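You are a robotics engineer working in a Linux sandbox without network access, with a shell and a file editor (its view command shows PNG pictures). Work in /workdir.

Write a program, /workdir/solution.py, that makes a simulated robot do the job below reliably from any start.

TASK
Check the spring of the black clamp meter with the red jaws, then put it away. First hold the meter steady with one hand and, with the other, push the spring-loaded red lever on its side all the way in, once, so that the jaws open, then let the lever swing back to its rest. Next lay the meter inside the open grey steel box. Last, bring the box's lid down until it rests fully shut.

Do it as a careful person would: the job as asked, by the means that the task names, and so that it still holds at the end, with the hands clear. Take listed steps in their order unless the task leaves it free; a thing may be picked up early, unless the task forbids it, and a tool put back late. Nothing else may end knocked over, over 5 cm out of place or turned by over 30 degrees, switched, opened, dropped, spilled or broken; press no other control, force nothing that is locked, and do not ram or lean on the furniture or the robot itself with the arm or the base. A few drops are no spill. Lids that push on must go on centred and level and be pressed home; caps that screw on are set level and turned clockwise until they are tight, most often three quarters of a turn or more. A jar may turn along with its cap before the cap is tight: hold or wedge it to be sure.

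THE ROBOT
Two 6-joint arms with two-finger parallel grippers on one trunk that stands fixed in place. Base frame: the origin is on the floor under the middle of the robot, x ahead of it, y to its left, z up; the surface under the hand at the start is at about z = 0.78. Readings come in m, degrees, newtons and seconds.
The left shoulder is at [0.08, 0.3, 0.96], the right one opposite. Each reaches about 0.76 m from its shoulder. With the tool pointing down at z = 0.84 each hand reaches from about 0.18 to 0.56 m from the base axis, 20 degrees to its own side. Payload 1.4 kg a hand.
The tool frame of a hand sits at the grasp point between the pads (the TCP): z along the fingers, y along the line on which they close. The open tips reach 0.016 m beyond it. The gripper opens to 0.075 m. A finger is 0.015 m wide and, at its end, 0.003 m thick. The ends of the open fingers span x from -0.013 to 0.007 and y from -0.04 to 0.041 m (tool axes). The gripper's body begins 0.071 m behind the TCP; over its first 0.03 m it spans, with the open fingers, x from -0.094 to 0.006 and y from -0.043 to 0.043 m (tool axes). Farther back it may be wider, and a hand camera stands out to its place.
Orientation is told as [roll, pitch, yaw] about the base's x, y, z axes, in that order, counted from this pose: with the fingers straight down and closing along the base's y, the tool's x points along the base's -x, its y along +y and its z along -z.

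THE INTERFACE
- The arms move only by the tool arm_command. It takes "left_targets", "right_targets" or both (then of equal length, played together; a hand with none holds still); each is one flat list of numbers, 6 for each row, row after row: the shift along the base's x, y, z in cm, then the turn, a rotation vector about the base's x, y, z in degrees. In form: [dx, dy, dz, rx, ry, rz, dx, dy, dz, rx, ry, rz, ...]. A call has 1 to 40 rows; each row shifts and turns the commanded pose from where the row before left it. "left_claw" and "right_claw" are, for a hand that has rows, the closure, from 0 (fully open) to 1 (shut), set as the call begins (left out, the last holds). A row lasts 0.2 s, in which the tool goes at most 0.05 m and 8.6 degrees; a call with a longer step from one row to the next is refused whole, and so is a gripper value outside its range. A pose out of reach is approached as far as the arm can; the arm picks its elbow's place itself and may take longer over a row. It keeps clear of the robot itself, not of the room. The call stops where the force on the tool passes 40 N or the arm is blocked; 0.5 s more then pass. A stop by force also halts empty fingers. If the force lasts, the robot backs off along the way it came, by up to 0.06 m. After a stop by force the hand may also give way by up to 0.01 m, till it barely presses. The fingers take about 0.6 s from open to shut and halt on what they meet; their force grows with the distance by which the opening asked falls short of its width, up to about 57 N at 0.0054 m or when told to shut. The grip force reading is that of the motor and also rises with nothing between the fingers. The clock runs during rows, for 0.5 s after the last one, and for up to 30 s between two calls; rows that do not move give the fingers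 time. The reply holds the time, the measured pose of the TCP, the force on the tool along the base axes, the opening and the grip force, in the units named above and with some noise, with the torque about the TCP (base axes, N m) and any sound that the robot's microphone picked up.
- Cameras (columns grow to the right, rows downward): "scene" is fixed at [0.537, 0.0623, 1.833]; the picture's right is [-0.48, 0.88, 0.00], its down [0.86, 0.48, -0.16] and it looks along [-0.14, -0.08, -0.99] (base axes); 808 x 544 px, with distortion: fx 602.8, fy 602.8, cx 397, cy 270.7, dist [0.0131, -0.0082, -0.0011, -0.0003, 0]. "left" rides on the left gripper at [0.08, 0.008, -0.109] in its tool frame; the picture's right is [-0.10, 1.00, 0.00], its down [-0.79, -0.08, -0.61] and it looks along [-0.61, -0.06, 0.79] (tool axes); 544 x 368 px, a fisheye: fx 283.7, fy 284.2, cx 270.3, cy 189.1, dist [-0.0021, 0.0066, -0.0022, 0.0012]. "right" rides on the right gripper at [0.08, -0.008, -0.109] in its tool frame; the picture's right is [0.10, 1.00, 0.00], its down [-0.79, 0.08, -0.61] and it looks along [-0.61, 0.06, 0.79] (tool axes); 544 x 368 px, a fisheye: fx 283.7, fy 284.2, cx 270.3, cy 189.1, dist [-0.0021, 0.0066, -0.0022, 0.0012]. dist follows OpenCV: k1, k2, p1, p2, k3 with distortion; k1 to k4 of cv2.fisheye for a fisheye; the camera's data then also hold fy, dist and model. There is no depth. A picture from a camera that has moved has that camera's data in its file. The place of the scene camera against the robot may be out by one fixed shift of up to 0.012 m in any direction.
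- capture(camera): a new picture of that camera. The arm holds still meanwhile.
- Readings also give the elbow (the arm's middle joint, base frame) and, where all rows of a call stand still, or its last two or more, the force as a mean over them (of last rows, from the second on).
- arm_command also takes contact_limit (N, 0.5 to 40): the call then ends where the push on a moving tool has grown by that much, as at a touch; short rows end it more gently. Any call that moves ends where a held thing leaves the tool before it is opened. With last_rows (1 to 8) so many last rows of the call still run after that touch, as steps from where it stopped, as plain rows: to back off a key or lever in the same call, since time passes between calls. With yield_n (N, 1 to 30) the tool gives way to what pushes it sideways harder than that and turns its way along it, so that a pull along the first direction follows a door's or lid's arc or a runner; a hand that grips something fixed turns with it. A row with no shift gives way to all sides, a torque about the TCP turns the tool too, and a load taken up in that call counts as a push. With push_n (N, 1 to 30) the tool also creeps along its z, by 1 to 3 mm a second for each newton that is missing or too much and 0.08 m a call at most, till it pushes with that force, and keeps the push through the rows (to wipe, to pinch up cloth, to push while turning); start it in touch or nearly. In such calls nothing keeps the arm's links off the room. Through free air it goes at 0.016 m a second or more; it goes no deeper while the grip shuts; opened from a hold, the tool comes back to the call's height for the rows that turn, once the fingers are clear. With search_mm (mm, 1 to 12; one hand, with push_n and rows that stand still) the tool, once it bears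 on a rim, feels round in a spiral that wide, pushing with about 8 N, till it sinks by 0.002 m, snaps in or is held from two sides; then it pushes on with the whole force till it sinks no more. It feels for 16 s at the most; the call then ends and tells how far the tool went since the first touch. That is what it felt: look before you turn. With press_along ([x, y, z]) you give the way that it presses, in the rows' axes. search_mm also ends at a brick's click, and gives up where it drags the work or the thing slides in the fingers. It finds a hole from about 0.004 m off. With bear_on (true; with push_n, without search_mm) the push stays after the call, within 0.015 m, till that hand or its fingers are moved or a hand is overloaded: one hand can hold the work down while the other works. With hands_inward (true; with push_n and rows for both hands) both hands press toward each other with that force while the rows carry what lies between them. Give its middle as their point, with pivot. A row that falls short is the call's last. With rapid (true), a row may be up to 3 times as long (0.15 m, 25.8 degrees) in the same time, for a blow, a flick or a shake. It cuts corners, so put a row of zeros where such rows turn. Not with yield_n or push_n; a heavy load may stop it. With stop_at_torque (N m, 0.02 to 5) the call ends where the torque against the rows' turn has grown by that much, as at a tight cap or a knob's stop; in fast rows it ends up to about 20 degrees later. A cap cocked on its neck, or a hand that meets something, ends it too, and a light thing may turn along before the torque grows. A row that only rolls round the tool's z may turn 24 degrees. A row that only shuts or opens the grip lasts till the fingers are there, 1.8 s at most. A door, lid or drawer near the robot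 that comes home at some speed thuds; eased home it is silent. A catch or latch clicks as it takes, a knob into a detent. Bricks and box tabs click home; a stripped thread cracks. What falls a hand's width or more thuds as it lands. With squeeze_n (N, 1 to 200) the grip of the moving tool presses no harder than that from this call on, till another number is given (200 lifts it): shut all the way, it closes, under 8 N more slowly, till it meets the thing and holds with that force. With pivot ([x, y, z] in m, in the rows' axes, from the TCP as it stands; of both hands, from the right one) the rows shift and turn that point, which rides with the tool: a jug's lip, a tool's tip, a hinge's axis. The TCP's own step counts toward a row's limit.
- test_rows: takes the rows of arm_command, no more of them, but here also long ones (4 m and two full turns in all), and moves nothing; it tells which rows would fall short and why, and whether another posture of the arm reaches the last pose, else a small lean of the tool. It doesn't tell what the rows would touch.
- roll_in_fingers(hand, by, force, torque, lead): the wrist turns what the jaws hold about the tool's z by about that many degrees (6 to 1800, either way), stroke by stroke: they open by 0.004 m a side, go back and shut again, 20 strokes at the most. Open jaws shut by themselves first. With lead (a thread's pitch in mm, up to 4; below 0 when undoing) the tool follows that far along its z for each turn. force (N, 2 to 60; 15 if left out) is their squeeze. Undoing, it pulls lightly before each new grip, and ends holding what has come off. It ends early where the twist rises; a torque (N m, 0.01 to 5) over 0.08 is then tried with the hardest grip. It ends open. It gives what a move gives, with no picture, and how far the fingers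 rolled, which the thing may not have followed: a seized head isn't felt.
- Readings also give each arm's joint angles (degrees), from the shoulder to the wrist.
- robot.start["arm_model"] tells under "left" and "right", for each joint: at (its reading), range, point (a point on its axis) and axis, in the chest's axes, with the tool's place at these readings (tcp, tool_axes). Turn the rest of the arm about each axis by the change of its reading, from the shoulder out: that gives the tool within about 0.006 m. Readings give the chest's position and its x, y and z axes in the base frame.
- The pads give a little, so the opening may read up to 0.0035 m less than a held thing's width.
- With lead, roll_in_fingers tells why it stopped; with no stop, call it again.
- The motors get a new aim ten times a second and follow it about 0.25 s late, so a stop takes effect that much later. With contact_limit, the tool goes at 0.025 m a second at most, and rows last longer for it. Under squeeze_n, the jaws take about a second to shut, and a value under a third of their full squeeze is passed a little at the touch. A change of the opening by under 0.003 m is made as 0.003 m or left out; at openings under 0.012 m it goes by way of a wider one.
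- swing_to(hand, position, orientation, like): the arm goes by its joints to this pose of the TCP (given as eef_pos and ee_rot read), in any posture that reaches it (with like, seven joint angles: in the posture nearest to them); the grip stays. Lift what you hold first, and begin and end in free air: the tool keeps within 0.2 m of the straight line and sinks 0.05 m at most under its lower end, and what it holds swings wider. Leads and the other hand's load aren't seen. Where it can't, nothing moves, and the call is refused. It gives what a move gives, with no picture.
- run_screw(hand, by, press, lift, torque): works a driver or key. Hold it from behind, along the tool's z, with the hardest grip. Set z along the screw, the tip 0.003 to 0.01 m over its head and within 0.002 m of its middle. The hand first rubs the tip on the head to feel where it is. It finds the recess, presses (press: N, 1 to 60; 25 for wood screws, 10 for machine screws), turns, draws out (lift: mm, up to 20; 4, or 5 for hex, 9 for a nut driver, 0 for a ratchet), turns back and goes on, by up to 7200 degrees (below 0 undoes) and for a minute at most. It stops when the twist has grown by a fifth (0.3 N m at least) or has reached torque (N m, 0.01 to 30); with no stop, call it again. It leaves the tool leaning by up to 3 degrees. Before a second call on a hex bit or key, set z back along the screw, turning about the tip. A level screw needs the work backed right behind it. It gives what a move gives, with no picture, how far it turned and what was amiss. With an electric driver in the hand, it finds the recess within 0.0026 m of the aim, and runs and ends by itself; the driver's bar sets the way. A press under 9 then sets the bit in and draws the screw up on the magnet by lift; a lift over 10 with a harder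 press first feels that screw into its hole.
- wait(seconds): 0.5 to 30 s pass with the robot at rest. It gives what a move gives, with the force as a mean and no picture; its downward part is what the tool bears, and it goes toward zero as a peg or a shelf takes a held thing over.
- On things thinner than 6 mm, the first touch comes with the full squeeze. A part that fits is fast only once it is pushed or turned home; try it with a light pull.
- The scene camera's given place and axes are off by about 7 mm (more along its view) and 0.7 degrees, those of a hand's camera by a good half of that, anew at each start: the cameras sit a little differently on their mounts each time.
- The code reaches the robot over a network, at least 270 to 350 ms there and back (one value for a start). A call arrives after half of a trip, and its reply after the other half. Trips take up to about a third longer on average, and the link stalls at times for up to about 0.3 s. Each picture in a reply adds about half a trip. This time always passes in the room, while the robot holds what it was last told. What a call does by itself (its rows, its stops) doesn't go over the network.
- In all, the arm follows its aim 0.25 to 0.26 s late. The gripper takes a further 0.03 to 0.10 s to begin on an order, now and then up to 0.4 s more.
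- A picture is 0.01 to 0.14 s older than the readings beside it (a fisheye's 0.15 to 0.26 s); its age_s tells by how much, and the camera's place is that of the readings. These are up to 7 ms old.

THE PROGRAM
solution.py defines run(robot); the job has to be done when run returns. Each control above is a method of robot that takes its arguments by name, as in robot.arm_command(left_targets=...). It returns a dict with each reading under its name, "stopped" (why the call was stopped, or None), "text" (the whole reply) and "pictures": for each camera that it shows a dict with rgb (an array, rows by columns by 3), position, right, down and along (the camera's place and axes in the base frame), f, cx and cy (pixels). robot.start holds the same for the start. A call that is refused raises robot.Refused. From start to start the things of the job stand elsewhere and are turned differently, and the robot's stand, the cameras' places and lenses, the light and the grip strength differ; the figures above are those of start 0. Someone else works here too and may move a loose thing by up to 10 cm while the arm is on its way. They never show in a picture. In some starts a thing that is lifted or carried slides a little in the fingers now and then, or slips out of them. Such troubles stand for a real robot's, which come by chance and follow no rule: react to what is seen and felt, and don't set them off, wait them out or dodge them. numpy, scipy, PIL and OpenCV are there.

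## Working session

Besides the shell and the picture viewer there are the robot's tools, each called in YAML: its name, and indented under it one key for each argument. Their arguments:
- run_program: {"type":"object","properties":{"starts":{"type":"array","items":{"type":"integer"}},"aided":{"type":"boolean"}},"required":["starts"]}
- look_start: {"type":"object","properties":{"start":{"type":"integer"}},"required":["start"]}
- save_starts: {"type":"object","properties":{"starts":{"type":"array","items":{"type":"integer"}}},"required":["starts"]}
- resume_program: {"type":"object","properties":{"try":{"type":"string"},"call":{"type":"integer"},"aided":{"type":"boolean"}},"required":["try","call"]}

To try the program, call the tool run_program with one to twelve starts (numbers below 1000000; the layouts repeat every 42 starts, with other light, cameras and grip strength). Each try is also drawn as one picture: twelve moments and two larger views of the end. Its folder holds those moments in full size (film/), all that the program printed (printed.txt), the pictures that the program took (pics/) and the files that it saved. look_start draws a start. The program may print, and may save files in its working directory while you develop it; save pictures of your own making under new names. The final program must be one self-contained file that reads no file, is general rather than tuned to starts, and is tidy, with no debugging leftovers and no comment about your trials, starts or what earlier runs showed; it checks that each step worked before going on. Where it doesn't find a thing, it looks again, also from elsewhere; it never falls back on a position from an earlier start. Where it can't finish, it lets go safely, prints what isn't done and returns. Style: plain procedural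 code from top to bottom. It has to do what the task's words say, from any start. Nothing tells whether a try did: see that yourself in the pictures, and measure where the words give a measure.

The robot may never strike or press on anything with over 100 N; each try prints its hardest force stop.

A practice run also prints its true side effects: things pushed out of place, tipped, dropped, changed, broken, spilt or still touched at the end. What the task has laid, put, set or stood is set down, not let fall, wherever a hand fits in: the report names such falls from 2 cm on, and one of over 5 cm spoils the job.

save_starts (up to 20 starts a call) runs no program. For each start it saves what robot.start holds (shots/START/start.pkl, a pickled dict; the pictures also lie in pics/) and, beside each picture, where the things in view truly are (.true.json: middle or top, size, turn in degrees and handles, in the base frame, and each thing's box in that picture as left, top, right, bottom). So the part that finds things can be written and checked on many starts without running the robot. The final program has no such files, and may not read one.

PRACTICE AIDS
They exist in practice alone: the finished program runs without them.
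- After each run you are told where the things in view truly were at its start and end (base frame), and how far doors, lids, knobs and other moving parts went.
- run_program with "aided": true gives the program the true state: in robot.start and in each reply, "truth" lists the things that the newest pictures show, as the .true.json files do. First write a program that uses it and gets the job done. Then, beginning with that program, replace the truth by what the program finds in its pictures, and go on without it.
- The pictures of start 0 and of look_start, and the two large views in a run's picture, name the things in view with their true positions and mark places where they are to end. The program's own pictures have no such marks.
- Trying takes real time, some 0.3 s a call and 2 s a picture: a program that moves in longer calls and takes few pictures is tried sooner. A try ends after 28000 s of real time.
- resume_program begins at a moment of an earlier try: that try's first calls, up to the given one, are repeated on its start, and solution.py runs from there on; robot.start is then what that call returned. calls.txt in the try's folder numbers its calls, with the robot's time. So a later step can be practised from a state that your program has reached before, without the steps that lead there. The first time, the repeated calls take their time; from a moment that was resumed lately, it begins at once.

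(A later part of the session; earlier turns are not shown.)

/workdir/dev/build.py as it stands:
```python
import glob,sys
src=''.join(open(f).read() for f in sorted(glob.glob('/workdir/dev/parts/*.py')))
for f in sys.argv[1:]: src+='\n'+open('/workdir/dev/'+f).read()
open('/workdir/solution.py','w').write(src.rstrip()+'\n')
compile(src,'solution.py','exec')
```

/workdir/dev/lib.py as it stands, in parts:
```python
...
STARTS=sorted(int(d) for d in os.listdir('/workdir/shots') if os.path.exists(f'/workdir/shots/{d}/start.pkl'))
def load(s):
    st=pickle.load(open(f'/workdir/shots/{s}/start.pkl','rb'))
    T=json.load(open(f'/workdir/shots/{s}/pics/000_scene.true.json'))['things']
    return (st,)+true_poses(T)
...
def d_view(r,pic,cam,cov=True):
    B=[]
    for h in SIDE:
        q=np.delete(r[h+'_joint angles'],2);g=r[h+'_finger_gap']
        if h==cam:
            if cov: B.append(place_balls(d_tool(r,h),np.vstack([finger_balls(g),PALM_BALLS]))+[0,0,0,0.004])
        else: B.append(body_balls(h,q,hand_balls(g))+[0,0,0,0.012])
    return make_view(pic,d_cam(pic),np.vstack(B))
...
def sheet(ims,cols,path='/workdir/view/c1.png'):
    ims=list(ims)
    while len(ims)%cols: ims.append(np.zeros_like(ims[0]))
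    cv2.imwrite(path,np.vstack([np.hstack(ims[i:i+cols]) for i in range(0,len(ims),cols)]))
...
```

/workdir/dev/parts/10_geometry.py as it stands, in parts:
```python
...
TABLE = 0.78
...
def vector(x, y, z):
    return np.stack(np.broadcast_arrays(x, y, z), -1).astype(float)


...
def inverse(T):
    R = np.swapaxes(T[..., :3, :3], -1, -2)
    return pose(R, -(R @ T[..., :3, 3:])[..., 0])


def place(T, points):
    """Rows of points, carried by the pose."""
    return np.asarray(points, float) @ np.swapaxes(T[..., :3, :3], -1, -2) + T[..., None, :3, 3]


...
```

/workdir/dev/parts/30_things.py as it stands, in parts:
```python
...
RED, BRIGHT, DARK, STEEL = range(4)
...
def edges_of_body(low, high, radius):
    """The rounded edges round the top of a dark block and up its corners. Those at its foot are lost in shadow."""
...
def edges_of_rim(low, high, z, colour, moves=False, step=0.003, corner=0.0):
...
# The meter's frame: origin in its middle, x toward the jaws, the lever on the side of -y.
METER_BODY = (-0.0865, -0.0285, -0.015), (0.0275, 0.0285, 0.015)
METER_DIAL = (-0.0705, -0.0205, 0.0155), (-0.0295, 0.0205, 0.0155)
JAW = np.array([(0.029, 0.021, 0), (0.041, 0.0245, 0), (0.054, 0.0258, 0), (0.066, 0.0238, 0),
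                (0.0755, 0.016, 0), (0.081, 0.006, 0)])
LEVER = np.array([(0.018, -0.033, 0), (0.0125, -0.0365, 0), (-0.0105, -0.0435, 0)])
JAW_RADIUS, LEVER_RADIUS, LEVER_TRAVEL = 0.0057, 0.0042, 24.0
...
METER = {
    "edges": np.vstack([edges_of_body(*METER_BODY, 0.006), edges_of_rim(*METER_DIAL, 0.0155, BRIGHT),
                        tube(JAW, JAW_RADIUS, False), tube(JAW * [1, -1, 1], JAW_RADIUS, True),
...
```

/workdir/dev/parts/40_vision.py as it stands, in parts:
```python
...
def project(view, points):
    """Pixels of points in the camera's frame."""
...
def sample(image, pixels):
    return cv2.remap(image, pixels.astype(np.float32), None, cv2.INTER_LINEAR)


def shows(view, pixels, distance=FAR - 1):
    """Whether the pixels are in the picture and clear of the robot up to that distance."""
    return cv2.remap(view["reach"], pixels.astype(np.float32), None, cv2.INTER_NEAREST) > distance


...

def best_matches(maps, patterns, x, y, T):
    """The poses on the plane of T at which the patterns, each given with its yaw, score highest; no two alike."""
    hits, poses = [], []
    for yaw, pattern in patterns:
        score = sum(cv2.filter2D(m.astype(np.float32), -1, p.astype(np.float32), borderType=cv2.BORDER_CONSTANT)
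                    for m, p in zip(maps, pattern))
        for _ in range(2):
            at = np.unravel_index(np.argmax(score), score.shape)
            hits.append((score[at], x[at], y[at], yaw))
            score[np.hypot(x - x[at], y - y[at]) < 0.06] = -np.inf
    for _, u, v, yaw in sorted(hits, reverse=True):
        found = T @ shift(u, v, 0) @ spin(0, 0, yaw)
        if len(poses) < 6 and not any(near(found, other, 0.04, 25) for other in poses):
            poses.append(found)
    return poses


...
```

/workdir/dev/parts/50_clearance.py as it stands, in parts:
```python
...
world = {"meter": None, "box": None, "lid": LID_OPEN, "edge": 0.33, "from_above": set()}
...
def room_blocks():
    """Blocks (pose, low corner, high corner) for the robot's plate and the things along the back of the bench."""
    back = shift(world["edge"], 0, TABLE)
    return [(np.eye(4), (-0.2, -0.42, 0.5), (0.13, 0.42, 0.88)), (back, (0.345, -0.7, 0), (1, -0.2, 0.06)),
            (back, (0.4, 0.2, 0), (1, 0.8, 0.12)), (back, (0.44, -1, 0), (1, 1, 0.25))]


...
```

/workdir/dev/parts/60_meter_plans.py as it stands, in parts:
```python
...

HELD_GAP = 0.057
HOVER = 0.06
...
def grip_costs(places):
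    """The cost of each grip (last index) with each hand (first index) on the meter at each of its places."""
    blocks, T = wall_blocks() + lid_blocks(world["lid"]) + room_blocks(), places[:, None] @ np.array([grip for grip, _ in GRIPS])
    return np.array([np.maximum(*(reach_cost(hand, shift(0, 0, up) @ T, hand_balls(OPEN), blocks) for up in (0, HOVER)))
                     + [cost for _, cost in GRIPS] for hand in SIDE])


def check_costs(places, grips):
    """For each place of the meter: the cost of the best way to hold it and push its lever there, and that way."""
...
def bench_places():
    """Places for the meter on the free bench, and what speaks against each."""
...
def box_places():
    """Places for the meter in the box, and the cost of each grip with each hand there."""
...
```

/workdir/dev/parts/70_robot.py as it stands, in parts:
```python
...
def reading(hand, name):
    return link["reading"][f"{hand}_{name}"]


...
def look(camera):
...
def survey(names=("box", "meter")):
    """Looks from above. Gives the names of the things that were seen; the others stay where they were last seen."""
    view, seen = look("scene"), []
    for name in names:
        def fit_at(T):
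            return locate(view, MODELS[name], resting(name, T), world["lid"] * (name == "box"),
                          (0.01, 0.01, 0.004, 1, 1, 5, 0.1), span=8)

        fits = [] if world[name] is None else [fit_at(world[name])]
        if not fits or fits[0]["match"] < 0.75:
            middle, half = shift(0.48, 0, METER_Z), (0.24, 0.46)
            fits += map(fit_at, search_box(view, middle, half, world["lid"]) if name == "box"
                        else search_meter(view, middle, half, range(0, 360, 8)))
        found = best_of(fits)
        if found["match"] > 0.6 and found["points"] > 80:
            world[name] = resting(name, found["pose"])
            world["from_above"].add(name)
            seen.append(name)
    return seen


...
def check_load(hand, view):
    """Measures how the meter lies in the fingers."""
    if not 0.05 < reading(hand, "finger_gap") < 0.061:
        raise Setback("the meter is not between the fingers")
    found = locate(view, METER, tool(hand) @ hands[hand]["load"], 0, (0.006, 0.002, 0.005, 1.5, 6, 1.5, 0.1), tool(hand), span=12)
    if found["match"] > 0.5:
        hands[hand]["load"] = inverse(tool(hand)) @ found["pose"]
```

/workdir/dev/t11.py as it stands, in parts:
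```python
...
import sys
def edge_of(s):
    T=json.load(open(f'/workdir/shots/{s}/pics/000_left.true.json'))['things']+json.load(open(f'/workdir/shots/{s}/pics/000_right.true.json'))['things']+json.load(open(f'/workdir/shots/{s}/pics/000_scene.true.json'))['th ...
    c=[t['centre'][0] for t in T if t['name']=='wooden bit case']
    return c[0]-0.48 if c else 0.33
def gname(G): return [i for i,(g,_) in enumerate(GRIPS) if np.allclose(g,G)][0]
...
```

```bash
cd /workdir/dev; python - <<'E'
import re
p='parts/30_things.py';s=open(p).read()
s=s.replace('''METER_BODY = (-0.0865, -0.0285, -0.015), (0.0275, 0.0285, 0.015)
METER_DIAL = (-0.0705, -0.0205, 0.0155), (-0.0295, 0.0205, 0.0155)
JAW = np.array([(0.029, 0.021, 0), (0.041, 0.0245, 0), (0.054, 0.0258, 0), (0.066, 0.0238, 0),
                (0.0755, 0.016, 0), (0.081, 0.006, 0)])
LEVER = np.array([(0.018, -0.033, 0), (0.0125, -0.0365, 0), (-0.0105, -0.0435, 0)])''','''METER_BODY = (-0.0872, -0.0298, -0.015), (0.0283, 0.0298, 0.015)
METER_DIAL = (-0.0706, -0.0207, 0.0153), (-0.0292, 0.0207, 0.0153)
JAW = np.array([(0.029, 0.0212, 0), (0.0418, 0.0251, 0), (0.0558, 0.0268, 0), (0.0688, 0.0236, 0),
                (0.0773, 0.0168, 0), (0.083, 0.0055, 0)])
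LEVER = np.array([(0.0172, -0.0322, 0), (0.0131, -0.0367, 0), (-0.0116, -0.044, 0)])''')
s=s.replace("edges_of_body(*METER_BODY, 0.006), edges_of_rim(*METER_DIAL, 0.0155, BRIGHT)","edges_of_body(*METER_BODY, 0.007), edges_of_rim(*METER_DIAL, 0.0153, BRIGHT)")
open(p,'w').write(s)
p='parts/60_meter_plans.py';s=open(p).read()
s=s.replace("HELD_GAP = 0.057","HELD_GAP = 0.06");open(p,'w').write(s)
p='parts/70_robot.py';s=open(p).read()
s=s.replace('0.05 < reading(hand, "finger_gap") < 0.061','0.054 < reading(hand, "finger_gap") < 0.064');open(p,'w').write(s)
E
cat t5.py; cat > t16.py <<'E'
from lib import *
ims=[]
for s in STARTS:
    st,M,B=load(s)
    v=d_view(st,st['pictures']['scene'],'scene')
    x,y=np.meshgrid(np.arange(0.2,0.45,0.004),np.arange(-0.6,0.6,0.004))
    px=project(v,place(inverse(v['camera']),vector(x,y,TABLE)))
    w=sample(v['wood'],px);seen=shows(v,px)
    share=(w*seen).sum(0)/np.maximum(seen.sum(0),1)
    k=np.argmax(share[6:]-share[:-6]+share[4:-2]-share[2:-4])
    T=json.load(open(f'/workdir/shots/{s}/pics/000_scene.true.json'))['things']
    c=[t['centre'] for t in T if t['name']=='bit case latch']
    print(s,'%.3f'%x[0,k+3],'%.2f'%(share[k+6]-share[k]),c, [ (t['name'],t['centre'][:2],t.get('size'),t.get('yaw')) for t in T if 'centre' in t and 'size' in t and t['name'] not in('clamp meter','cash box')])
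E
python t16.py
```

```text
from lib import *
ims=[]
for s in STARTS:
    st,M,B=load(s)
    t=time.time()
    v=d_view(st,st['pictures']['scene'],'scene')
    F=[locate(v,METER,T,0,(.005,.005,.008,1,1,5,0.1),span=5) for T in search_meter(v,shift(0.46,0,METER_Z),(0.22,0.42),range(0,360,8))]
    G=[locate(v,BOX,T,105,(.012,.012,.008,1,1,5,0.1),span=8) for T in search_box(v,shift(0.48,0.13,TABLE),(0.18,0.3),105)]
    f,g=(max(X,key=lambda f:f['score']) for X in (F,G))
    print(s,'meter',[int(x['score']) for x in F],'%.2f %3d'%(f['match'],f['points']),err(f['pose'],M)[[0,1,2,5]],'box',[int(x['score']) for x in G],'%.2f %3d'%(g['match'],g['points']),err(g['pose'],B)[[0,1,2,5]],'%.1fs'%(time.time()-t))
    ims.append(draw(v,[(METER,f['pose'],0,(0,255,0)),(BOX,g['pose'],105,(0,255,255))]))
    cv2.putText(ims[-1],str(s),(5,25),0,0.9,(0,255,255),2)
pickle.dump(ims,open('/tmp/ims.pkl','wb'))
0 0.348 0.79 [[0.692, -0.411, 0.825]] [('wooden bit case', [0.81, -0.398], [0.27, 0.242, 0.048], -83.0)]
2 0.300 0.66 [[0.642, -0.411, 0.825]] [('wooden bit case', [0.76, -0.398], [0.27, 0.242, 0.048], -83.0), ('grinding point', [0.813, -0.28], [0.01, 0.059, 0.01], -84.0), ('grinding point', [0.815, -0.298], [0.01, 0.059, 0.01], -83.0), ('grinding point', [0.818, -0.316], [0.01, 0.059, 0.01], -83.0), ('grinding point', [0.82, -0.334], [0.01, 0.059, 0.01], -83.0), ('grinding point', [0.824, -0.371], [0.01, 0.059, 0.01], -83.0), ('grinding point', [0.826, -0.389], [0.01, 0.059, 0.01], -83.0), ('grinding point', [0.828, -0.407], [0.01, 0.059, 0.01], -83.0)]
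3 0.404 0.94 [[0.742, -0.411, 0.825]] []
4 0.292 0.98 [] [('wooden bit case', [0.76, -0.398], [0.27, 0.242, 0.048], -83.0)]
5 0.304 0.93 [[0.642, -0.361, 0.825]] [('wooden bit case', [0.76, -0.348], [0.27, 0.242, 0.048], -83.0), ('grinding point', [0.815, -0.248], [0.01, 0.059, 0.01], -83.0), ('grinding point', [0.818, -0.266], [0.01, 0.059, 0.01], -83.0), ('grinding point', [0.813, -0.23], [0.01, 0.059, 0.01], -84.0), ('grinding point', [0.82, -0.284], [0.01, 0.059, 0.01], -83.0), ('grinding point', [0.824, -0.321], [0.01, 0.059, 0.01], -83.0), ('grinding point', [0.826, -0.339], [0.01, 0.059, 0.01], -83.0), ('grinding point', [0.828, -0.357], [0.01, 0.059, 0.01], -83.0)]
6 0.312 0.83 [[0.642, -0.361, 0.825]] [('wooden bit case', [0.76, -0.348], [0.27, 0.242, 0.048], -83.0), ('grinding point', [0.828, -0.357], [0.01, 0.059, 0.01], -83.0)]
7 0.300 1.00 [[0.642, -0.461, 0.825]] [('wooden bit case', [0.76, -0.448], [0.27, 0.242, 0.048], -83.0), ('grinding point', [0.813, -0.33], [0.01, 0.059, 0.01], -84.0), ('grinding point', [0.815, -0.348], [0.01, 0.059, 0.01], -83.0), ('grinding point', [0.818, -0.366], [0.01, 0.059, 0.01], -83.0), ('grinding point', [0.82, -0.384], [0.01, 0.059, 0.01], -83.0), ('grinding point', [0.824, -0.421], [0.01, 0.059, 0.01], -83.0), ('grinding point', [0.826, -0.439], [0.01, 0.059, 0.01], -83.0)]
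8 0.336 0.66 [[0.692, -0.461, 0.825]] []
9 0.348 0.70 [[0.692, -0.261, 0.825]] [('wooden bit case', [0.81, -0.248], [0.27, 0.242, 0.048], -83.0)]
10 0.284 0.73 [[0.642, -0.411, 0.825]] [('wooden bit case', [0.76, -0.398], [0.27, 0.242, 0.048], -83.0), ('grinding point', [0.813, -0.28], [0.01, 0.059, 0.01], -84.0), ('grinding point', [0.815, -0.298], [0.01, 0.059, 0.01], -83.0), ('grinding point', [0.818, -0.316], [0.01, 0.059, 0.01], -83.0), ('grinding point', [0.82, -0.334], [0.01, 0.059, 0.01], -83.0), ('grinding point', [0.826, -0.389], [0.01, 0.059, 0.01], -83.0), ('grinding point', [0.828, -0.407], [0.01, 0.059, 0.01], -83.0)]
11 0.316 0.70 [[0.642, -0.461, 0.825]] [('wooden bit case', [0.76, -0.448], [0.27, 0.242, 0.048], -83.0), ('grinding point', [0.813, -0.33], [0.01, 0.059, 0.01], -84.0), ('grinding point', [0.815, -0.348], [0.01, 0.059, 0.01], -83.0), ('grinding point', [0.818, -0.366], [0.01, 0.059, 0.01], -83.0), ('grinding point', [0.82, -0.384], [0.01, 0.059, 0.01], -83.0), ('grinding point', [0.824, -0.421], [0.01, 0.059, 0.01], -83.0), ('grinding point', [0.826, -0.439], [0.01, 0.059, 0.01], -83.0)]
12 0.300 0.65 [[0.642, -0.411, 0.825]] [('wooden bit case', [0.76, -0.398], [0.27, 0.242, 0.048], -83.0), ('grinding point', [0.813, -0.28], [0.01, 0.059, 0.01], -84.0), ('grinding point', [0.815, -0.298], [0.01, 0.059, 0.01], -83.0), ('grinding point', [0.818, -0.316], [0.01, 0.059, 0.01], -83.0), ('grinding point', [0.82, -0.334], [0.01, 0.059, 0.01], -83.0), ('grinding point', [0.824, -0.371], [0.01, 0.059, 0.01], -83.0), ('grinding point', [0.828, -0.407], [0.01, 0.059, 0.01], -83.0)]
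13 0.308 0.91 [[0.642, -0.461, 0.825]] [('wooden bit case', [0.76, -0.448], [0.27, 0.242, 0.048], -83.0), ('grinding point', [0.813, -0.33], [0.01, 0.059, 0.01], -84.0), ('grinding point', [0.815, -0.348], [0.01, 0.059, 0.01], -83.0), ('grinding point', [0.818, -0.366], [0.01, 0.059, 0.01], -83.0), ('grinding point', [0.82, -0.384], [0.01, 0.059, 0.01], -83.0), ('grinding point', [0.824, -0.421], [0.01, 0.059, 0.01], -83.0), ('grinding point', [0.826, -0.439], [0.01, 0.059, 0.01], -83.0)]
14 0.348 1.00 [[0.692, -0.411, 0.825]] [('wooden bit case', [0.81, -0.398], [0.27, 0.242, 0.048], -83.0)]
15 0.364 0.88 [[0.692, -0.411, 0.825]] [('wooden bit case', [0.81, -0.398], [0.27, 0.242, 0.048], -83.0)]
16 0.400 0.56 [] []
17 0.436 0.56 [[0.792, -0.461, 0.825]] []
18 0.316 0.99 [[0.642, -0.411, 0.825]] [('wooden bit case', [0.76, -0.398], [0.27, 0.242, 0.048], -83.0), ('steel case', [0.79, 0.558], [0.43, 0.261, 0.082], -89.0), ('grinding point', [0.826, -0.389], [0.01, 0.059, 0.01], -83.0), ('grinding point', [0.828, -0.407], [0.01, 0.059, 0.01], -83.0)]
19 0.364 1.00 [[0.692, -0.461, 0.825]] []
20 0.308 0.81 [[0.642, -0.411, 0.825]] [('wooden bit case', [0.76, -0.398], [0.27, 0.242, 0.048], -83.0), ('grinding point', [0.813, -0.28], [0.01, 0.059, 0.01], -84.0), ('grinding point', [0.815, -0.298], [0.01, 0.059, 0.01], -83.0), ('grinding point', [0.818, -0.316], [0.01, 0.059, 0.01], -83.0), ('grinding point', [0.82, -0.334], [0.01, 0.059, 0.01], -83.0), ('grinding point', [0.824, -0.371], [0.01, 0.059, 0.01], -83.0)]
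21 0.248 0.77 [[0.592, -0.411, 0.825]] [('wooden bit case', [0.71, -0.398], [0.27, 0.242, 0.048], -83.0), ('grinding point', [0.763, -0.28], [0.01, 0.059, 0.01], -84.0), ('grinding point', [0.765, -0.298], [0.01, 0.059, 0.01], -83.0), ('grinding point', [0.768, -0.316], [0.01, 0.059, 0.01], -83.0), ('grinding point', [0.77, -0.334], [0.01, 0.059, 0.01], -83.0), ('grinding point', [0.774, -0.371], [0.01, 0.059, 0.01], -83.0), ('grinding point', [0.776, -0.389], [0.01, 0.059, 0.01], -83.0), ('grinding point', [0.778, -0.407], [0.01, 0.059, 0.01], -83.0)]
22 0.380 0.69 [[0.742, -0.411, 0.825]] []
23 0.244 0.62 [[0.592, -0.361, 0.825]] [('wooden bit case', [0.71, -0.348], [0.27, 0.242, 0.048], -83.0), ('grinding point', [0.768, -0.266], [0.01, 0.059, 0.01], -83.0), ('grinding point', [0.765, -0.248], [0.01, 0.059, 0.01], -83.0), ('grinding point', [0.77, -0.284], [0.01, 0.059, 0.01], -83.0), ('grinding point', [0.763, -0.23], [0.01, 0.059, 0.01], -84.0), ('grinding point', [0.774, -0.321], [0.01, 0.059, 0.01], -83.0), ('grinding point', [0.776, -0.339], [0.01, 0.059, 0.01], -83.0), ('grinding point', [0.778, -0.357], [0.01, 0.059, 0.01], -83.0)]
24 0.404 0.79 [[0.742, -0.411, 0.825]] []
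25 0.392 0.79 [[0.742, -0.411, 0.825]] []
26 0.248 0.86 [[0.592, -0.411, 0.825]] [('wooden bit case', [0.71, -0.398], [0.27, 0.242, 0.048], -83.0), ('grinding point', [0.763, -0.28], [0.01, 0.059, 0.01], -84.0), ('grinding point', [0.765, -0.298], [0.01, 0.059, 0.01], -83.0), ('grinding point', [0.768, -0.316], [0.01, 0.059, 0.01], -83.0), ('grinding point', [0.77, -0.334], [0.01, 0.059, 0.01], -83.0), ('grinding point', [0.774, -0.371], [0.01, 0.059, 0.01], -83.0), ('grinding point', [0.776, -0.389], [0.01, 0.059, 0.01], -83.0), ('grinding point', [0.778, -0.407], [0.01, 0.059, 0.01], -83.0)]
27 0.336 0.95 [[0.692, -0.461, 0.825]] []
28 0.400 0.74 [[0.742, -0.411, 0.825]] []
29 0.280 0.82 [[0.642, -0.461, 0.825]] [('wooden bit case', [0.76, -0.448], [0.27, 0.242, 0.048], -83.0), ('grinding point', [0.824, -0.421], [0.01, 0.059, 0.01], -83.0), ('grinding point', [0.826, -0.439], [0.01, 0.059, 0.01], -83.0)]
30 0.304 1.00 [[0.642, -0.411, 0.825]] [('wooden bit case', [0.76, -0.398], [0.27, 0.242, 0.048], -83.0), ('grinding point', [0.813, -0.28], [0.01, 0.059, 0.01], -84.0), ('grinding point', [0.815, -0.298], [0.01, 0.059, 0.01], -83.0), ('grinding point', [0.818, -0.316], [0.01, 0.059, 0.01], -83.0), ('grinding point', [0.82, -0.334], [0.01, 0.059, 0.01], -83.0), ('grinding point', [0.824, -0.371], [0.01, 0.059, 0.01], -83.0), ('grinding point', [0.826, -0.389], [0.01, 0.059, 0.01], -83.0), ('grinding point', [0.828, -0.407], [0.01, 0.059, 0.01], -83.0)]
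31 0.268 0.00 [[0.792, -0.361, 0.825]] []
32 0.312 0.58 [] [('wooden bit case', [0.76, -0.298], [0.27, 0.242, 0.048], -83.0)]
33 0.360 0.82 [[0.692, -0.411, 0.825]] [('wooden bit case', [0.81, -0.398], [0.27, 0.242, 0.048], -83.0)]
34 0.256 0.96 [[0.592, -0.411, 0.825]] [('wooden bit case', [0.71, -0.398], [0.27, 0.242, 0.048], -83.0), ('grinding point', [0.763, -0.28], [0.01, 0.059, 0.01], -84.0), ('grinding point', [0.765, -0.298], [0.01, 0.059, 0.01], -83.0), ('grinding point', [0.768, -0.316], [0.01, 0.059, 0.01], -83.0), ('grinding point', [0.77, -0.334], [0.01, 0.059, 0.01], -83.0), ('grinding point', [0.774, -0.371], [0.01, 0.059, 0.01], -83.0), ('grinding point', [0.776, -0.389], [0.01, 0.059, 0.01], -83.0), ('grinding point', [0.778, -0.407], [0.01, 0.059, 0.01], -83.0)]
35 0.340 0.92 [[0.692, -0.411, 0.825]] [('wooden bit case', [0.81, -0.398], [0.27, 0.242, 0.048], -83.0)]
36 0.340 0.68 [[0.692, -0.361, 0.825]] [('wooden bit case', [0.81, -0.348], [0.27, 0.242, 0.048], -83.0)]
37 0.312 0.90 [[0.642, -0.461, 0.825]] [('wooden bit case', [0.76, -0.448], [0.27, 0.242, 0.048], -83.0), ('grinding point', [0.813, -0.33], [0.01, 0.059, 0.01], -84.0), ('grinding point', [0.815, -0.348], [0.01, 0.059, 0.01], -83.0), ('grinding point', [0.818, -0.366], [0.01, 0.059, 0.01], -83.0), ('grinding point', [0.82, -0.384], [0.01, 0.059, 0.01], -83.0), ('grinding point', [0.824, -0.421], [0.01, 0.059, 0.01], -83.0)]
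38 0.348 1.00 [[0.692, -0.461, 0.825]] [('wooden bit case', [0.81, -0.448], [0.27, 0.242, 0.048], -83.0)]
39 0.260 0.76 [] [('wooden bit case', [0.71, -0.398], [0.27, 0.242, 0.048], -83.0)]
```

```bash
cd /workdir/dev; python - <<'E'
p='parts/40_vision.py';s=open(p).read()
s=s.replace('''def best_matches(''','''def bench_edge(view):
    """How far ahead of the robot the wooden top begins."""
    x, y = np.meshgrid(np.arange(0.18, 0.56, 0.004), np.arange(-0.6, 0.6, 0.004))
    pixels = project(view, place(inverse(view["camera"]), vector(x, y, TABLE)))
    seen = shows(view, pixels)
    share = np.sum(sample(view["wood"], pixels) * seen, 0) / np.maximum(seen.sum(0), 1)
    return x[0, np.argmax(share > share.max() / 2)]


def best_matches(''')
open(p,'w').write(s)
p='parts/50_clearance.py';s=open(p).read()
s=s.replace('''(back, (0.345, -0.7, 0), (1, -0.2, 0.06)),
            (back, (0.4, 0.2, 0), (1, 0.8, 0.12)), (back, (0.44, -1, 0), (1, 1, 0.25))]''','''(back, (0.325, -0.7, 0), (1, -0.1, 0.06)),
            (back, (0.36, 0.28, 0), (1, 0.8, 0.1)), (back, (0.43, -1, 0), (1, 1, 0.25))]''')
open(p,'w').write(s)
p='parts/70_robot.py';s=open(p).read()
s=s.replace('''    view, seen = look("scene"), []
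''','''    view, seen = look("scene"), []
    world["edge"] = bench_edge(view)
''')
open(p,'w').write(s)
p='t11.py';s=open(p).read()
s=s.replace('''def edge_of(s):''','''def edge_of(s):
    st=load(s)[0];e=bench_edge(d_view(st,st['pictures']['scene'],'scene'))
    return 0.247+0.05*round((e-0.247)/0.05)
def edge_old(s):''')
open(p,'w').write(s)
E
python - <<'E'
from lib import *
print([(s,round(float(bench_edge(d_view(load(s)[0],load(s)[0]['pictures']['scene'],'scene'))),3)) for s in STARTS])
E
timeout 550 python t11.py
```

```text
[(0, 0.212), (2, 0.18), (3, 0.404), (4, 0.296), (5, 0.304), (6, 0.18), (7, 0.3), (8, 0.18), (9, 0.18), (10, 0.288), (11, 0.32), (12, 0.304), (13, 0.308), (14, 0.348), (15, 0.368), (16, 0.18), (17, 0.18), (18, 0.32), (19, 0.364), (20, 0.312), (21, 0.248), (22, 0.18), (23, 0.248), (24, 0.18), (25, 0.18), (26, 0.248), (27, 0.34), (28, 0.18), (29, 0.18), (30, 0.308), (31, 0.18), (32, 0.316), (33, 0.364), (34, 0.256), (35, 0.34), (36, 0.34), (37, 0.312), (38, 0.348), (39, 0.26)]
0 e0.20 M(0.50 -0.25 83) B(0.57 0.15 89) NONE 3s
2 e0.20 M(0.40 -0.28 75) B(0.45 0.07 -10) r g4 (0.26 -0.20 119 0) 5.0 | check r g9 p7 4.9 | r g11 BOX(0.00 0.00 0 0) 1.2 3s
3 e0.40 M(0.54 -0.21 -119) B(0.53 0.06 -50) r g0 (0.46 -0.22 -120 0) 10.9 | check r g5 p25 9.6 | r g2 (0.48 -0.17 -59 0) 4.5 | l g10 BOX(0.00 0.00 0 0) 2.2 1s
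4 e0.30 M(0.52 -0.14 139) B(0.54 0.12 166) r g0 (0.38 -0.25 -120 0) 8.6 | check r g5 p25 6.3 | r g2 (0.40 -0.15 -45 0) 2.7 | l g11 BOX(0.00 0.00 180 0) 0.6 3s
5 e0.30 M(0.38 -0.10 -9) B(0.50 0.21 59) r g12 (0.36 -0.07 135 0) 5.2 | check r g9 p7 5.1 | l g2 BOX(0.00 0.00 180 0) 0.9 3s
6 e0.20 M(0.50 -0.08 116) B(0.41 0.22 -34) NONE 2s
7 e0.30 M(0.45 -0.18 -176) B(0.53 0.02 -69) NONE 1s
8 e0.20 M(0.49 -0.23 10) B(0.53 0.13 122) r g10 (0.26 -0.17 105 0) 7.6 | check r g9 p7 6.0 | r g4 (0.26 -0.17 -90 0) 2.1 | l g11 BOX(0.00 0.00 180 0) 0.6 8s
9 e0.20 M(0.46 -0.13 92) B(0.49 0.17 78) NONE 2s
10 e0.30 M(0.44 -0.09 135) B(0.39 0.25 -91) r g4 (0.36 -0.07 150 0) 5.2 | check r g7 p7 5.1 | l g2 BOX(0.00 0.00 180 0) 0.8 4s
11 e0.30 M(0.37 -0.17 59) B(0.41 0.08 -101) r g12 (0.38 -0.20 89 0) 7.0 | r g4 (0.38 -0.30 -165 0) 5.6 | check r g5 p25 5.5 | r g1 BOX(0.00 0.00 0 0) 1.7 3s
12 e0.30 M(0.36 -0.25 -131) B(0.40 0.20 -88) check r g7 p21 6.6 | r g4 (0.36 -0.10 -90 0) 2.1 | l g12 BOX(0.00 0.00 0 0) 0.5 3s
13 e0.30 M(0.52 -0.23 43) B(0.48 0.07 -151) r g12 (0.50 -0.25 75 0) 8.0 | r g4 (0.36 -0.30 -135 0) 6.3 | check r g5 p25 6.2 | r g4 (0.36 -0.30 89 0) 2.1 | r g11 BOX(0.00 0.00 180 0) 0.6 3s
14 e0.35 M(0.60 -0.15 -34) B(0.56 0.14 -7) r g10 (0.55 -0.17 -59 0) 8.6 | r g4 (0.41 -0.25 -120 0) 6.0 | check r g5 p25 5.9 | r g4 (0.45 -0.10 -45 0) 2.3 | l g11 BOX(0.00 0.00 0 0) 0.6 3s
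15 e0.35 M(0.49 -0.17 73) B(0.48 0.29 179) r g6 (0.41 -0.25 -120 0) 6.5 | check r g5 p25 5.8 | r g4 (0.41 -0.10 -90 0) 2.1 | l g11 BOX(0.00 0.00 180 0) 0.6 4s
16 e0.20 M(0.54 -0.07 39) B(0.48 0.18 95) NONE 2s
17 e0.20 M(0.54 -0.23 -170) B(0.58 0.14 29) NONE 3s
18 e0.30 M(0.40 -0.07 142) B(0.54 0.17 89) r g4 (0.38 -0.25 -120 0) 5.9 | check r g5 p25 5.9 | r g4 (0.40 -0.15 -59 0) 2.2 | l g11 BOX(0.00 0.00 180 0) 0.6 4s
19 e0.35 M(0.47 -0.14 126) B(0.50 0.15 -101) r g4 (0.41 -0.22 -120 0) 6.6 | check r g5 p25 6.5 | r g2 (0.45 -0.10 -45 0) 2.9 | l g11 BOX(0.00 0.00 180 0) 0.8 3s
20 e0.30 M(0.35 -0.19 -108) B(0.47 0.08 -174) r g0 (0.36 -0.27 -120 0) 10.1 | check r g5 p25 7.4 | r g4 (0.36 -0.27 89 0) 2.6 | r g11 BOX(0.01 0.00 180 0) 1.1 2s
21 e0.25 M(0.39 -0.30 112) B(0.48 0.17 -99) r g4 (0.31 -0.10 135 0) 5.2 | check r g9 p7 5.0 | l g2 BOX(0.00 0.00 180 0) 0.6 4s
22 e0.20 M(0.44 -0.26 75) B(0.56 0.29 89) r g5 (0.30 -0.20 119 0) 22.7 | check r g9 p7 22.1 | NONE 8s
23 e0.25 M(0.47 -0.07 46) B(0.36 0.23 -73) r g12 (0.31 -0.10 105 0) 4.9 | check r g9 p7 4.6 | l g2 BOX(0.00 0.00 180 0) 0.6 4s
24 e0.20 M(0.49 -0.19 -103) B(0.54 0.25 174) NONE 3s
25 e0.20 M(0.52 -0.19 18) B(0.56 0.21 148) NONE 3s
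26 e0.25 M(0.37 -0.18 87) B(0.36 0.23 -106) r g4 (0.31 -0.12 119 0) 5.3 | check r g9 p7 5.2 | r g10 BOX(0.00 0.00 180 0) 1.5 4s
27 e0.35 M(0.55 -0.21 -59) B(0.55 0.17 5) r g4 (0.41 -0.25 -120 0) 6.0 | check r g5 p25 5.9 | r g4 (0.41 -0.10 -90 0) 2.2 | l g11 BOX(0.00 0.00 0 0) 0.6 3s
28 e0.20 M(0.53 -0.11 -10) B(0.61 0.13 109) NONE 3s
29 e0.20 M(0.53 -0.15 174) B(0.49 0.18 -6) NONE 2s
30 e0.30 M(0.41 -0.10 57) B(0.54 0.16 -35) r g12 (0.36 -0.10 119 0) 5.4 | check r g9 p7 5.3 | l g1 BOX(0.00 0.00 180 0) 1.7 4s
31 e0.20 M(0.52 -0.16 -51) B(0.56 0.17 -114) NONE 3s
32 e0.30 M(0.41 -0.18 -76) B(0.48 0.18 89) r g4 (0.38 -0.25 -120 0) 5.9 | check r g5 p25 5.8 | r g4 (0.36 -0.07 180 0) 2.2 | l g2 BOX(0.00 0.00 0 0) 0.6 3s
33 e0.35 M(0.53 -0.25 -55) B(0.47 0.14 -161) r g4 (0.41 -0.25 -120 0) 7.1 | check r g5 p25 6.8 | r g4 (0.41 -0.25 89 0) 3.0 | r g10 BOX(0.00 0.00 180 0) 1.5 2s
34 e0.25 M(0.32 -0.23 18) B(0.51 0.09 -29) r g12 (0.31 -0.15 119 0) 5.4 | check r g9 p7 5.3 | l g1 BOX(0.00 0.00 180 0) 1.7 4s
35 e0.35 M(0.54 -0.29 152) B(0.57 0.19 -100) r g2 (0.41 -0.10 135 0) 7.3 | check r g7 p7 6.1 | l g0 BOX(0.00 0.00 -19 8) 2.2 3s
36 e0.35 M(0.49 -0.18 -141) B(0.46 0.15 -100) r g2 (0.41 -0.25 -120 0) 7.0 | check r g5 p25 6.6 | r g2 (0.41 -0.12 -90 0) 2.9 | l g11 BOX(0.00 0.00 0 0) 1.1 3s
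37 e0.30 M(0.36 -0.21 58) B(0.51 0.09 -24) r g13 (0.36 -0.15 135 0) 6.3 | check r g7 p7 5.9 | l g0 BOX(0.00 0.00 170 0) 1.9 3s
38 e0.35 M(0.47 -0.29 -84) B(0.53 -0.00 -179) r g0 (0.43 -0.30 89 0) 11.9 | r g10 (0.45 0.20 45 0) 9.0 | l g12 (0.41 0.23 -90 0) 5.0 | check l g9 p7 4.8 | l g11 BOX(0.02 0.00 180 0) 1.1 3s
39 e0.25 M(0.41 -0.28 164) B(0.42 0.06 37) r g2 (0.35 -0.30 -165 0) 5.9 | check r g5 p25 5.5 | r g1 BOX(0.00 0.00 180 0) 1.7 2s
```

```bash
cd /workdir/dev; python - <<'E'
p='parts/40_vision.py';s=open(p).read()
s=s.replace('''    x, y = np.meshgrid(np.arange(0.18, 0.56, 0.004), np.arange(-0.6, 0.6, 0.004))
''','''    x, y = np.meshgrid(np.arange(0.18, 0.54, 0.004), np.arange(-0.6, 0.6, 0.004))
''').replace('''    return x[0, np.argmax(share > share.max() / 2)]
''','''    return x[0, 7 + np.argmax(np.convolve(share, np.repeat([1, -1], 7), "valid"))]
''')
open(p,'w').write(s)
E
python - <<'E'
from lib import *
ims=[]
for s in STARTS:
    st=load(s)[0];v=d_view(st,st['pictures']['scene'],'scene')
    T=json.load(open(f'/workdir/shots/{s}/pics/000_scene.true.json'))['things']
    c=[t['centre'][0]-0.345 for t in T if t['name']=='bit case latch']
    e=bench_edge(v);print(s,'%.3f'%e,'%d'%(1000*(e-c[0])) if c else '-',end=' | ')
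    if s in (0,2,6,16,17,31):
        im=v['rgb'][:,:,::-1].copy();im[v['wood']>0]=im[v['wood']>0]*0.7+np.array([0,70,0]);ims.append(cv2.resize(im,(606,408)))
sheet(ims,3)
E
```

```text
0 0.352 5 | 2 0.304 7 | 3 0.404 7 | 4 0.296 - | 5 0.304 7 | 6 0.316 19 | 7 0.300 3 | 8 0.340 -6 | 9 0.348 1 | 10 0.288 -8 | 11 0.320 23 | 12 0.304 7 | 13 0.308 11 | 14 0.348 1 | 15 0.368 21 | 16 0.400 - | 17 0.448 1 | 18 0.320 23 | 19 0.364 17 | 20 0.312 15 | 21 0.248 1 | 22 0.384 -12 | 23 0.248 1 | 24 0.408 11 | 25 0.396 0 | 26 0.248 1 | 27 0.340 -6 | 28 0.404 7 | 29 0.280 -16 | 30 0.308 11 | 31 0.460 13 | 32 0.316 - | 33 0.364 17 | 34 0.256 9 | 35 0.340 -6 | 36 0.340 -6 | 37 0.312 15 | 38 0.348 1 | 39 0.260 - | 
```

View /workdir/view/c1.png

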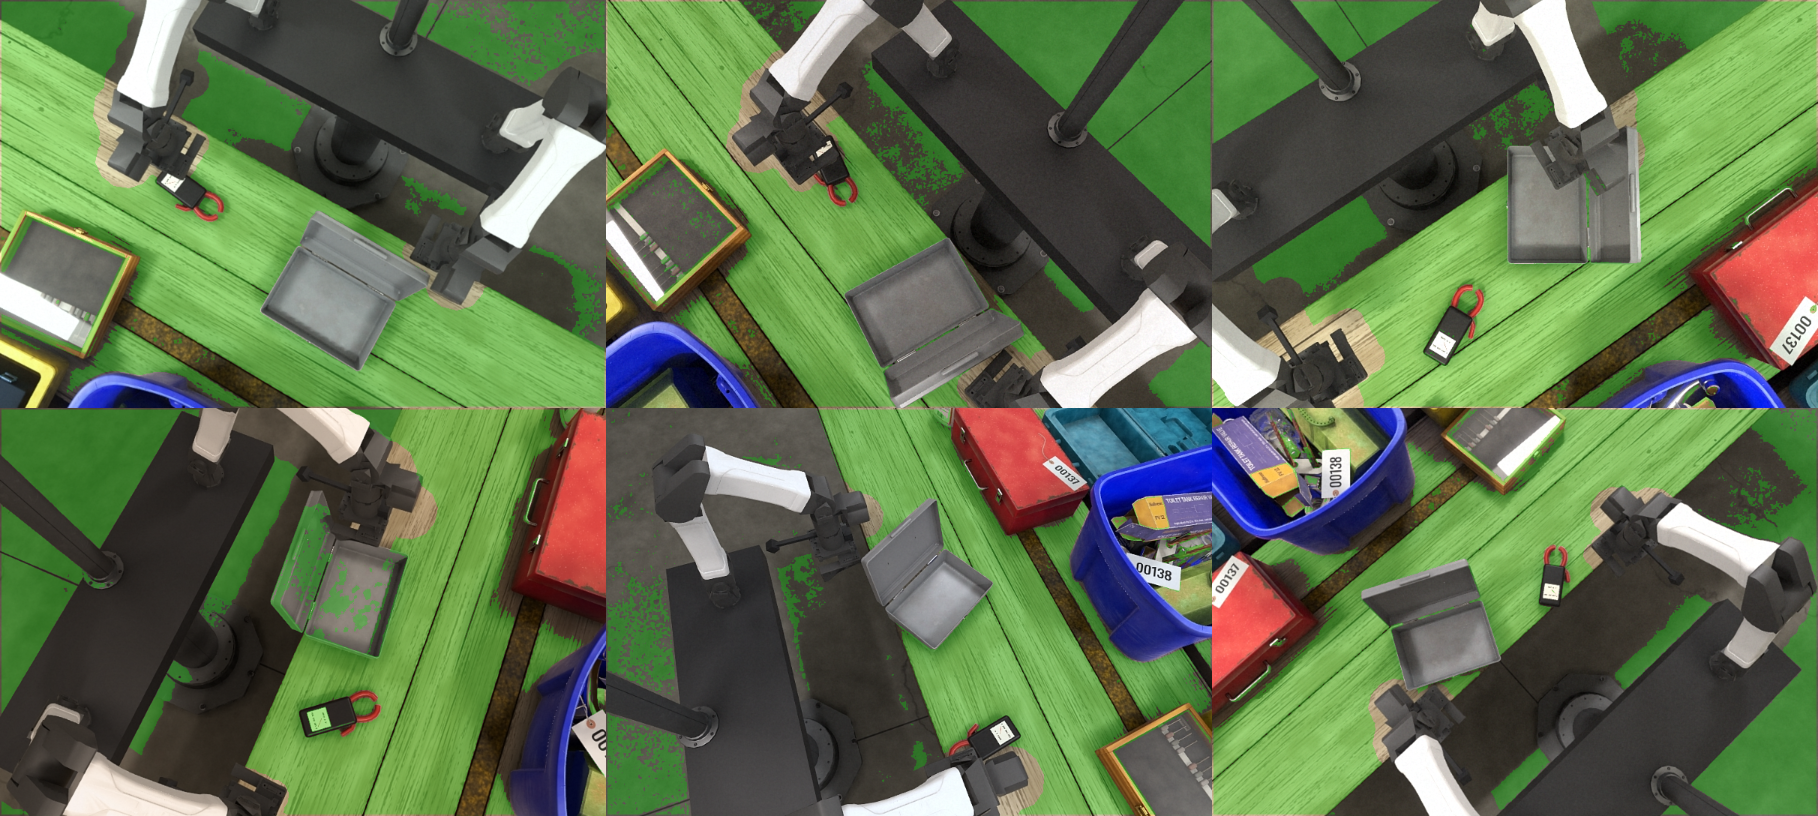

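```bash
cd /workdir/dev; python - <<'E'
p='parts/40_vision.py';s=open(p).read()
s=s.replace('''np.sum(sample(view["wood"], pixels) * seen, 0)''','''np.sum(sample(view["wood"] * view["maps"][..., BRIGHT], pixels) * seen, 0)''')
open(p,'w').write(s)
E
timeout 550 python t11.py 0 2 6 7 8 9 16 17 22 24 25 28 29 31
```

```text
0 e0.35 M(0.50 -0.25 83) B(0.57 0.15 89) r g4 (0.41 -0.25 -120 0) 7.5 | check r g5 p25 7.4 | r g4 (0.41 -0.10 165 0) 3.7 | l g0 BOX(0.00 0.00 160 8) 2.2 3s
2 e0.30 M(0.40 -0.28 75) B(0.45 0.07 -10) r g4 (0.38 -0.25 -120 0) 5.5 | check r g5 p25 5.5 | r g4 BOX(0.02 -0.02 -9 0) 1.8 2s
6 e0.30 M(0.50 -0.08 116) B(0.41 0.22 -34) r g12 (0.36 -0.07 135 0) 5.5 | check r g9 p7 5.2 | l g2 BOX(0.00 0.00 180 0) 0.9 3s
7 e0.30 M(0.45 -0.18 -176) B(0.53 0.02 -69) NONE 1s
8 e0.35 M(0.49 -0.23 10) B(0.53 0.13 122) r g12 (0.49 -0.22 89 0) 9.0 | r g4 (0.41 -0.25 -120 0) 7.5 | check r g5 p25 7.4 | r g2 (0.43 -0.20 -59 0) 3.7 | l g10 BOX(0.00 0.00 180 0) 1.5 3s
9 e0.35 M(0.46 -0.13 92) B(0.49 0.17 78) r g4 (0.41 -0.22 -120 0) 6.5 | check r g5 p25 6.4 | r g2 (0.43 -0.10 -90 0) 2.7 | l g11 BOX(0.00 0.00 180 0) 0.8 3s
16 e0.40 M(0.54 -0.07 39) B(0.48 0.18 95) r g11 (0.50 -0.05 15 0) 9.9 | check l g9 p24 8.9 | l g10 BOX(0.00 0.00 180 0) 1.9 2s
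17 e0.45 M(0.54 -0.23 -170) B(0.58 0.14 29) r g0 (0.49 -0.20 -90 0) 14.6 | check r g5 p28 12.8 | r g11 (0.55 -0.10 -30 0) 6.0 | l g10 BOX(0.00 0.00 0 0) 2.6 1s
22 e0.40 M(0.44 -0.26 75) B(0.56 0.29 89) r g2 (0.44 -0.07 -105 0) 7.6 | check l g7 p7 6.3 | l g11 BOX(0.00 0.00 -9 0) 1.8 2s
24 e0.40 M(0.49 -0.19 -103) B(0.54 0.25 174) r g4 (0.46 -0.20 -120 0) 7.8 | check r g5 p25 7.7 | r g4 (0.50 -0.12 -59 0) 3.1 | l g10 BOX(0.00 0.00 180 0) 1.5 2s
25 e0.40 M(0.52 -0.19 18) B(0.56 0.21 148) r g12 (0.46 -0.22 -90 0) 8.9 | check r g7 p28 8.9 | r g12 (0.50 -0.12 -59 0) 3.1 | l g10 BOX(0.00 0.00 180 0) 1.5 2s
28 e0.40 M(0.53 -0.11 -10) B(0.61 0.13 109) NONE 0s
29 e0.30 M(0.53 -0.15 174) B(0.49 0.18 -6) r g0 (0.36 -0.07 150 0) 7.3 | check r g7 p7 5.1 | l g2 BOX(0.00 0.00 180 0) 0.8 3s
31 e0.45 M(0.52 -0.16 -51) B(0.56 0.17 -114) r g4 (0.49 -0.25 -105 0) 12.4 | check r g5 p28 11.5 | r g4 (0.55 -0.10 -45 0) 5.0 | l g10 BOX(0.00 0.00 170 0) 2.8 1s
```

```bash
cd /workdir/dev; cat > t17.py <<'E'
from t11 import *
for s in [int(a) for a in sys.argv[1:]] or STARTS:
    st,M,B=load(s)
    world.update(meter=M,box=B,edge=edge_of(s))
    places,wary=bench_places();places=np.concatenate([M[None],places]);g=grip_costs(places)
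    inside,ends=box_places();c,ways=check_costs(places,g)
    print(s,'grip now',g[:,0].min(1),'box',ends.min((1,2)),np.isfinite(ends).sum((1,2)),'check',np.isfinite(c).sum(),'of',len(c),'%.1f'%c.min())
E
python t17.py 7 28 0 17 31 3 38
```

```text
7 grip now [inf inf] box [0.6702 4.1398] [253  26] check 371 of 2073 1.1
28 grip now [inf inf] box [1.9352    inf] [50  0] check 125 of 2007 1.2
0 grip now [inf  0.] box [1.2244    inf] [362   0] check 226 of 2159 1.1
17 grip now [   inf 0.5625] box [0.4335    inf] [297   0] check 63 of 2080 2.6
31 grip now [inf  0.] box [1.0389    inf] [520   0] check 70 of 2092 2.6
3 grip now [  inf 0.657] box [0.4271    inf] [370   0] check 106 of 1481 1.5
38 grip now [   inf 0.9377] box [0.9271 0.8031] [212 205] check 80 of 2131 1.1
```

look_start:
  start: 28

```text
t: 0.0
left_eef_pos: [0.3997, 0.3008, 0.8848]
left_ee_rot: [-0.4, -0.6, 0.0]
left_force: [0.4, 0.8, -0.2]
left_torque: [-0.02, 0.0, -0.07]
left_finger_gap: 0.0749
left_grasp_force: 0.2
left_joint angles: [-0.3, 26.8, 0.0, 93.1, 59.5, 89.6, -0.3]
left_elbow: [0.199, 0.3009, 1.1961]
right_eef_pos: [0.3976, -0.3014, 0.8842]
right_ee_rot: [0.2, -0.1, -0.1]
right_force: [-0.5, -0.6, 0.9]
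right_torque: [-0.02, -0.01, 0.01]
right_finger_gap: 0.0749
right_grasp_force: 0.1
right_joint angles: [-0.3, 26.8, 0.0, 93.3, 59.8, 89.8, -0.2]
right_elbow: [0.1989, -0.3009, 1.1961]
chest position: [0.0, 0.0001, 0.96]
chest axes: [[1.0, 0.0, 0.0], [0.0, 1.0, 0.0], [0.0, 0.0, 1.0]]
pictures: runs/008_start28/pics/000_scene.png, runs/008_start28/pics/000_right.png, runs/008_start28/pics/000_left.png
```

```bash
cd /workdir/dev; sed -i "/world\['edge'\]=0.28/d" exp4.py; python build.py exp4.py debug.py
```

```text
(no output)
```

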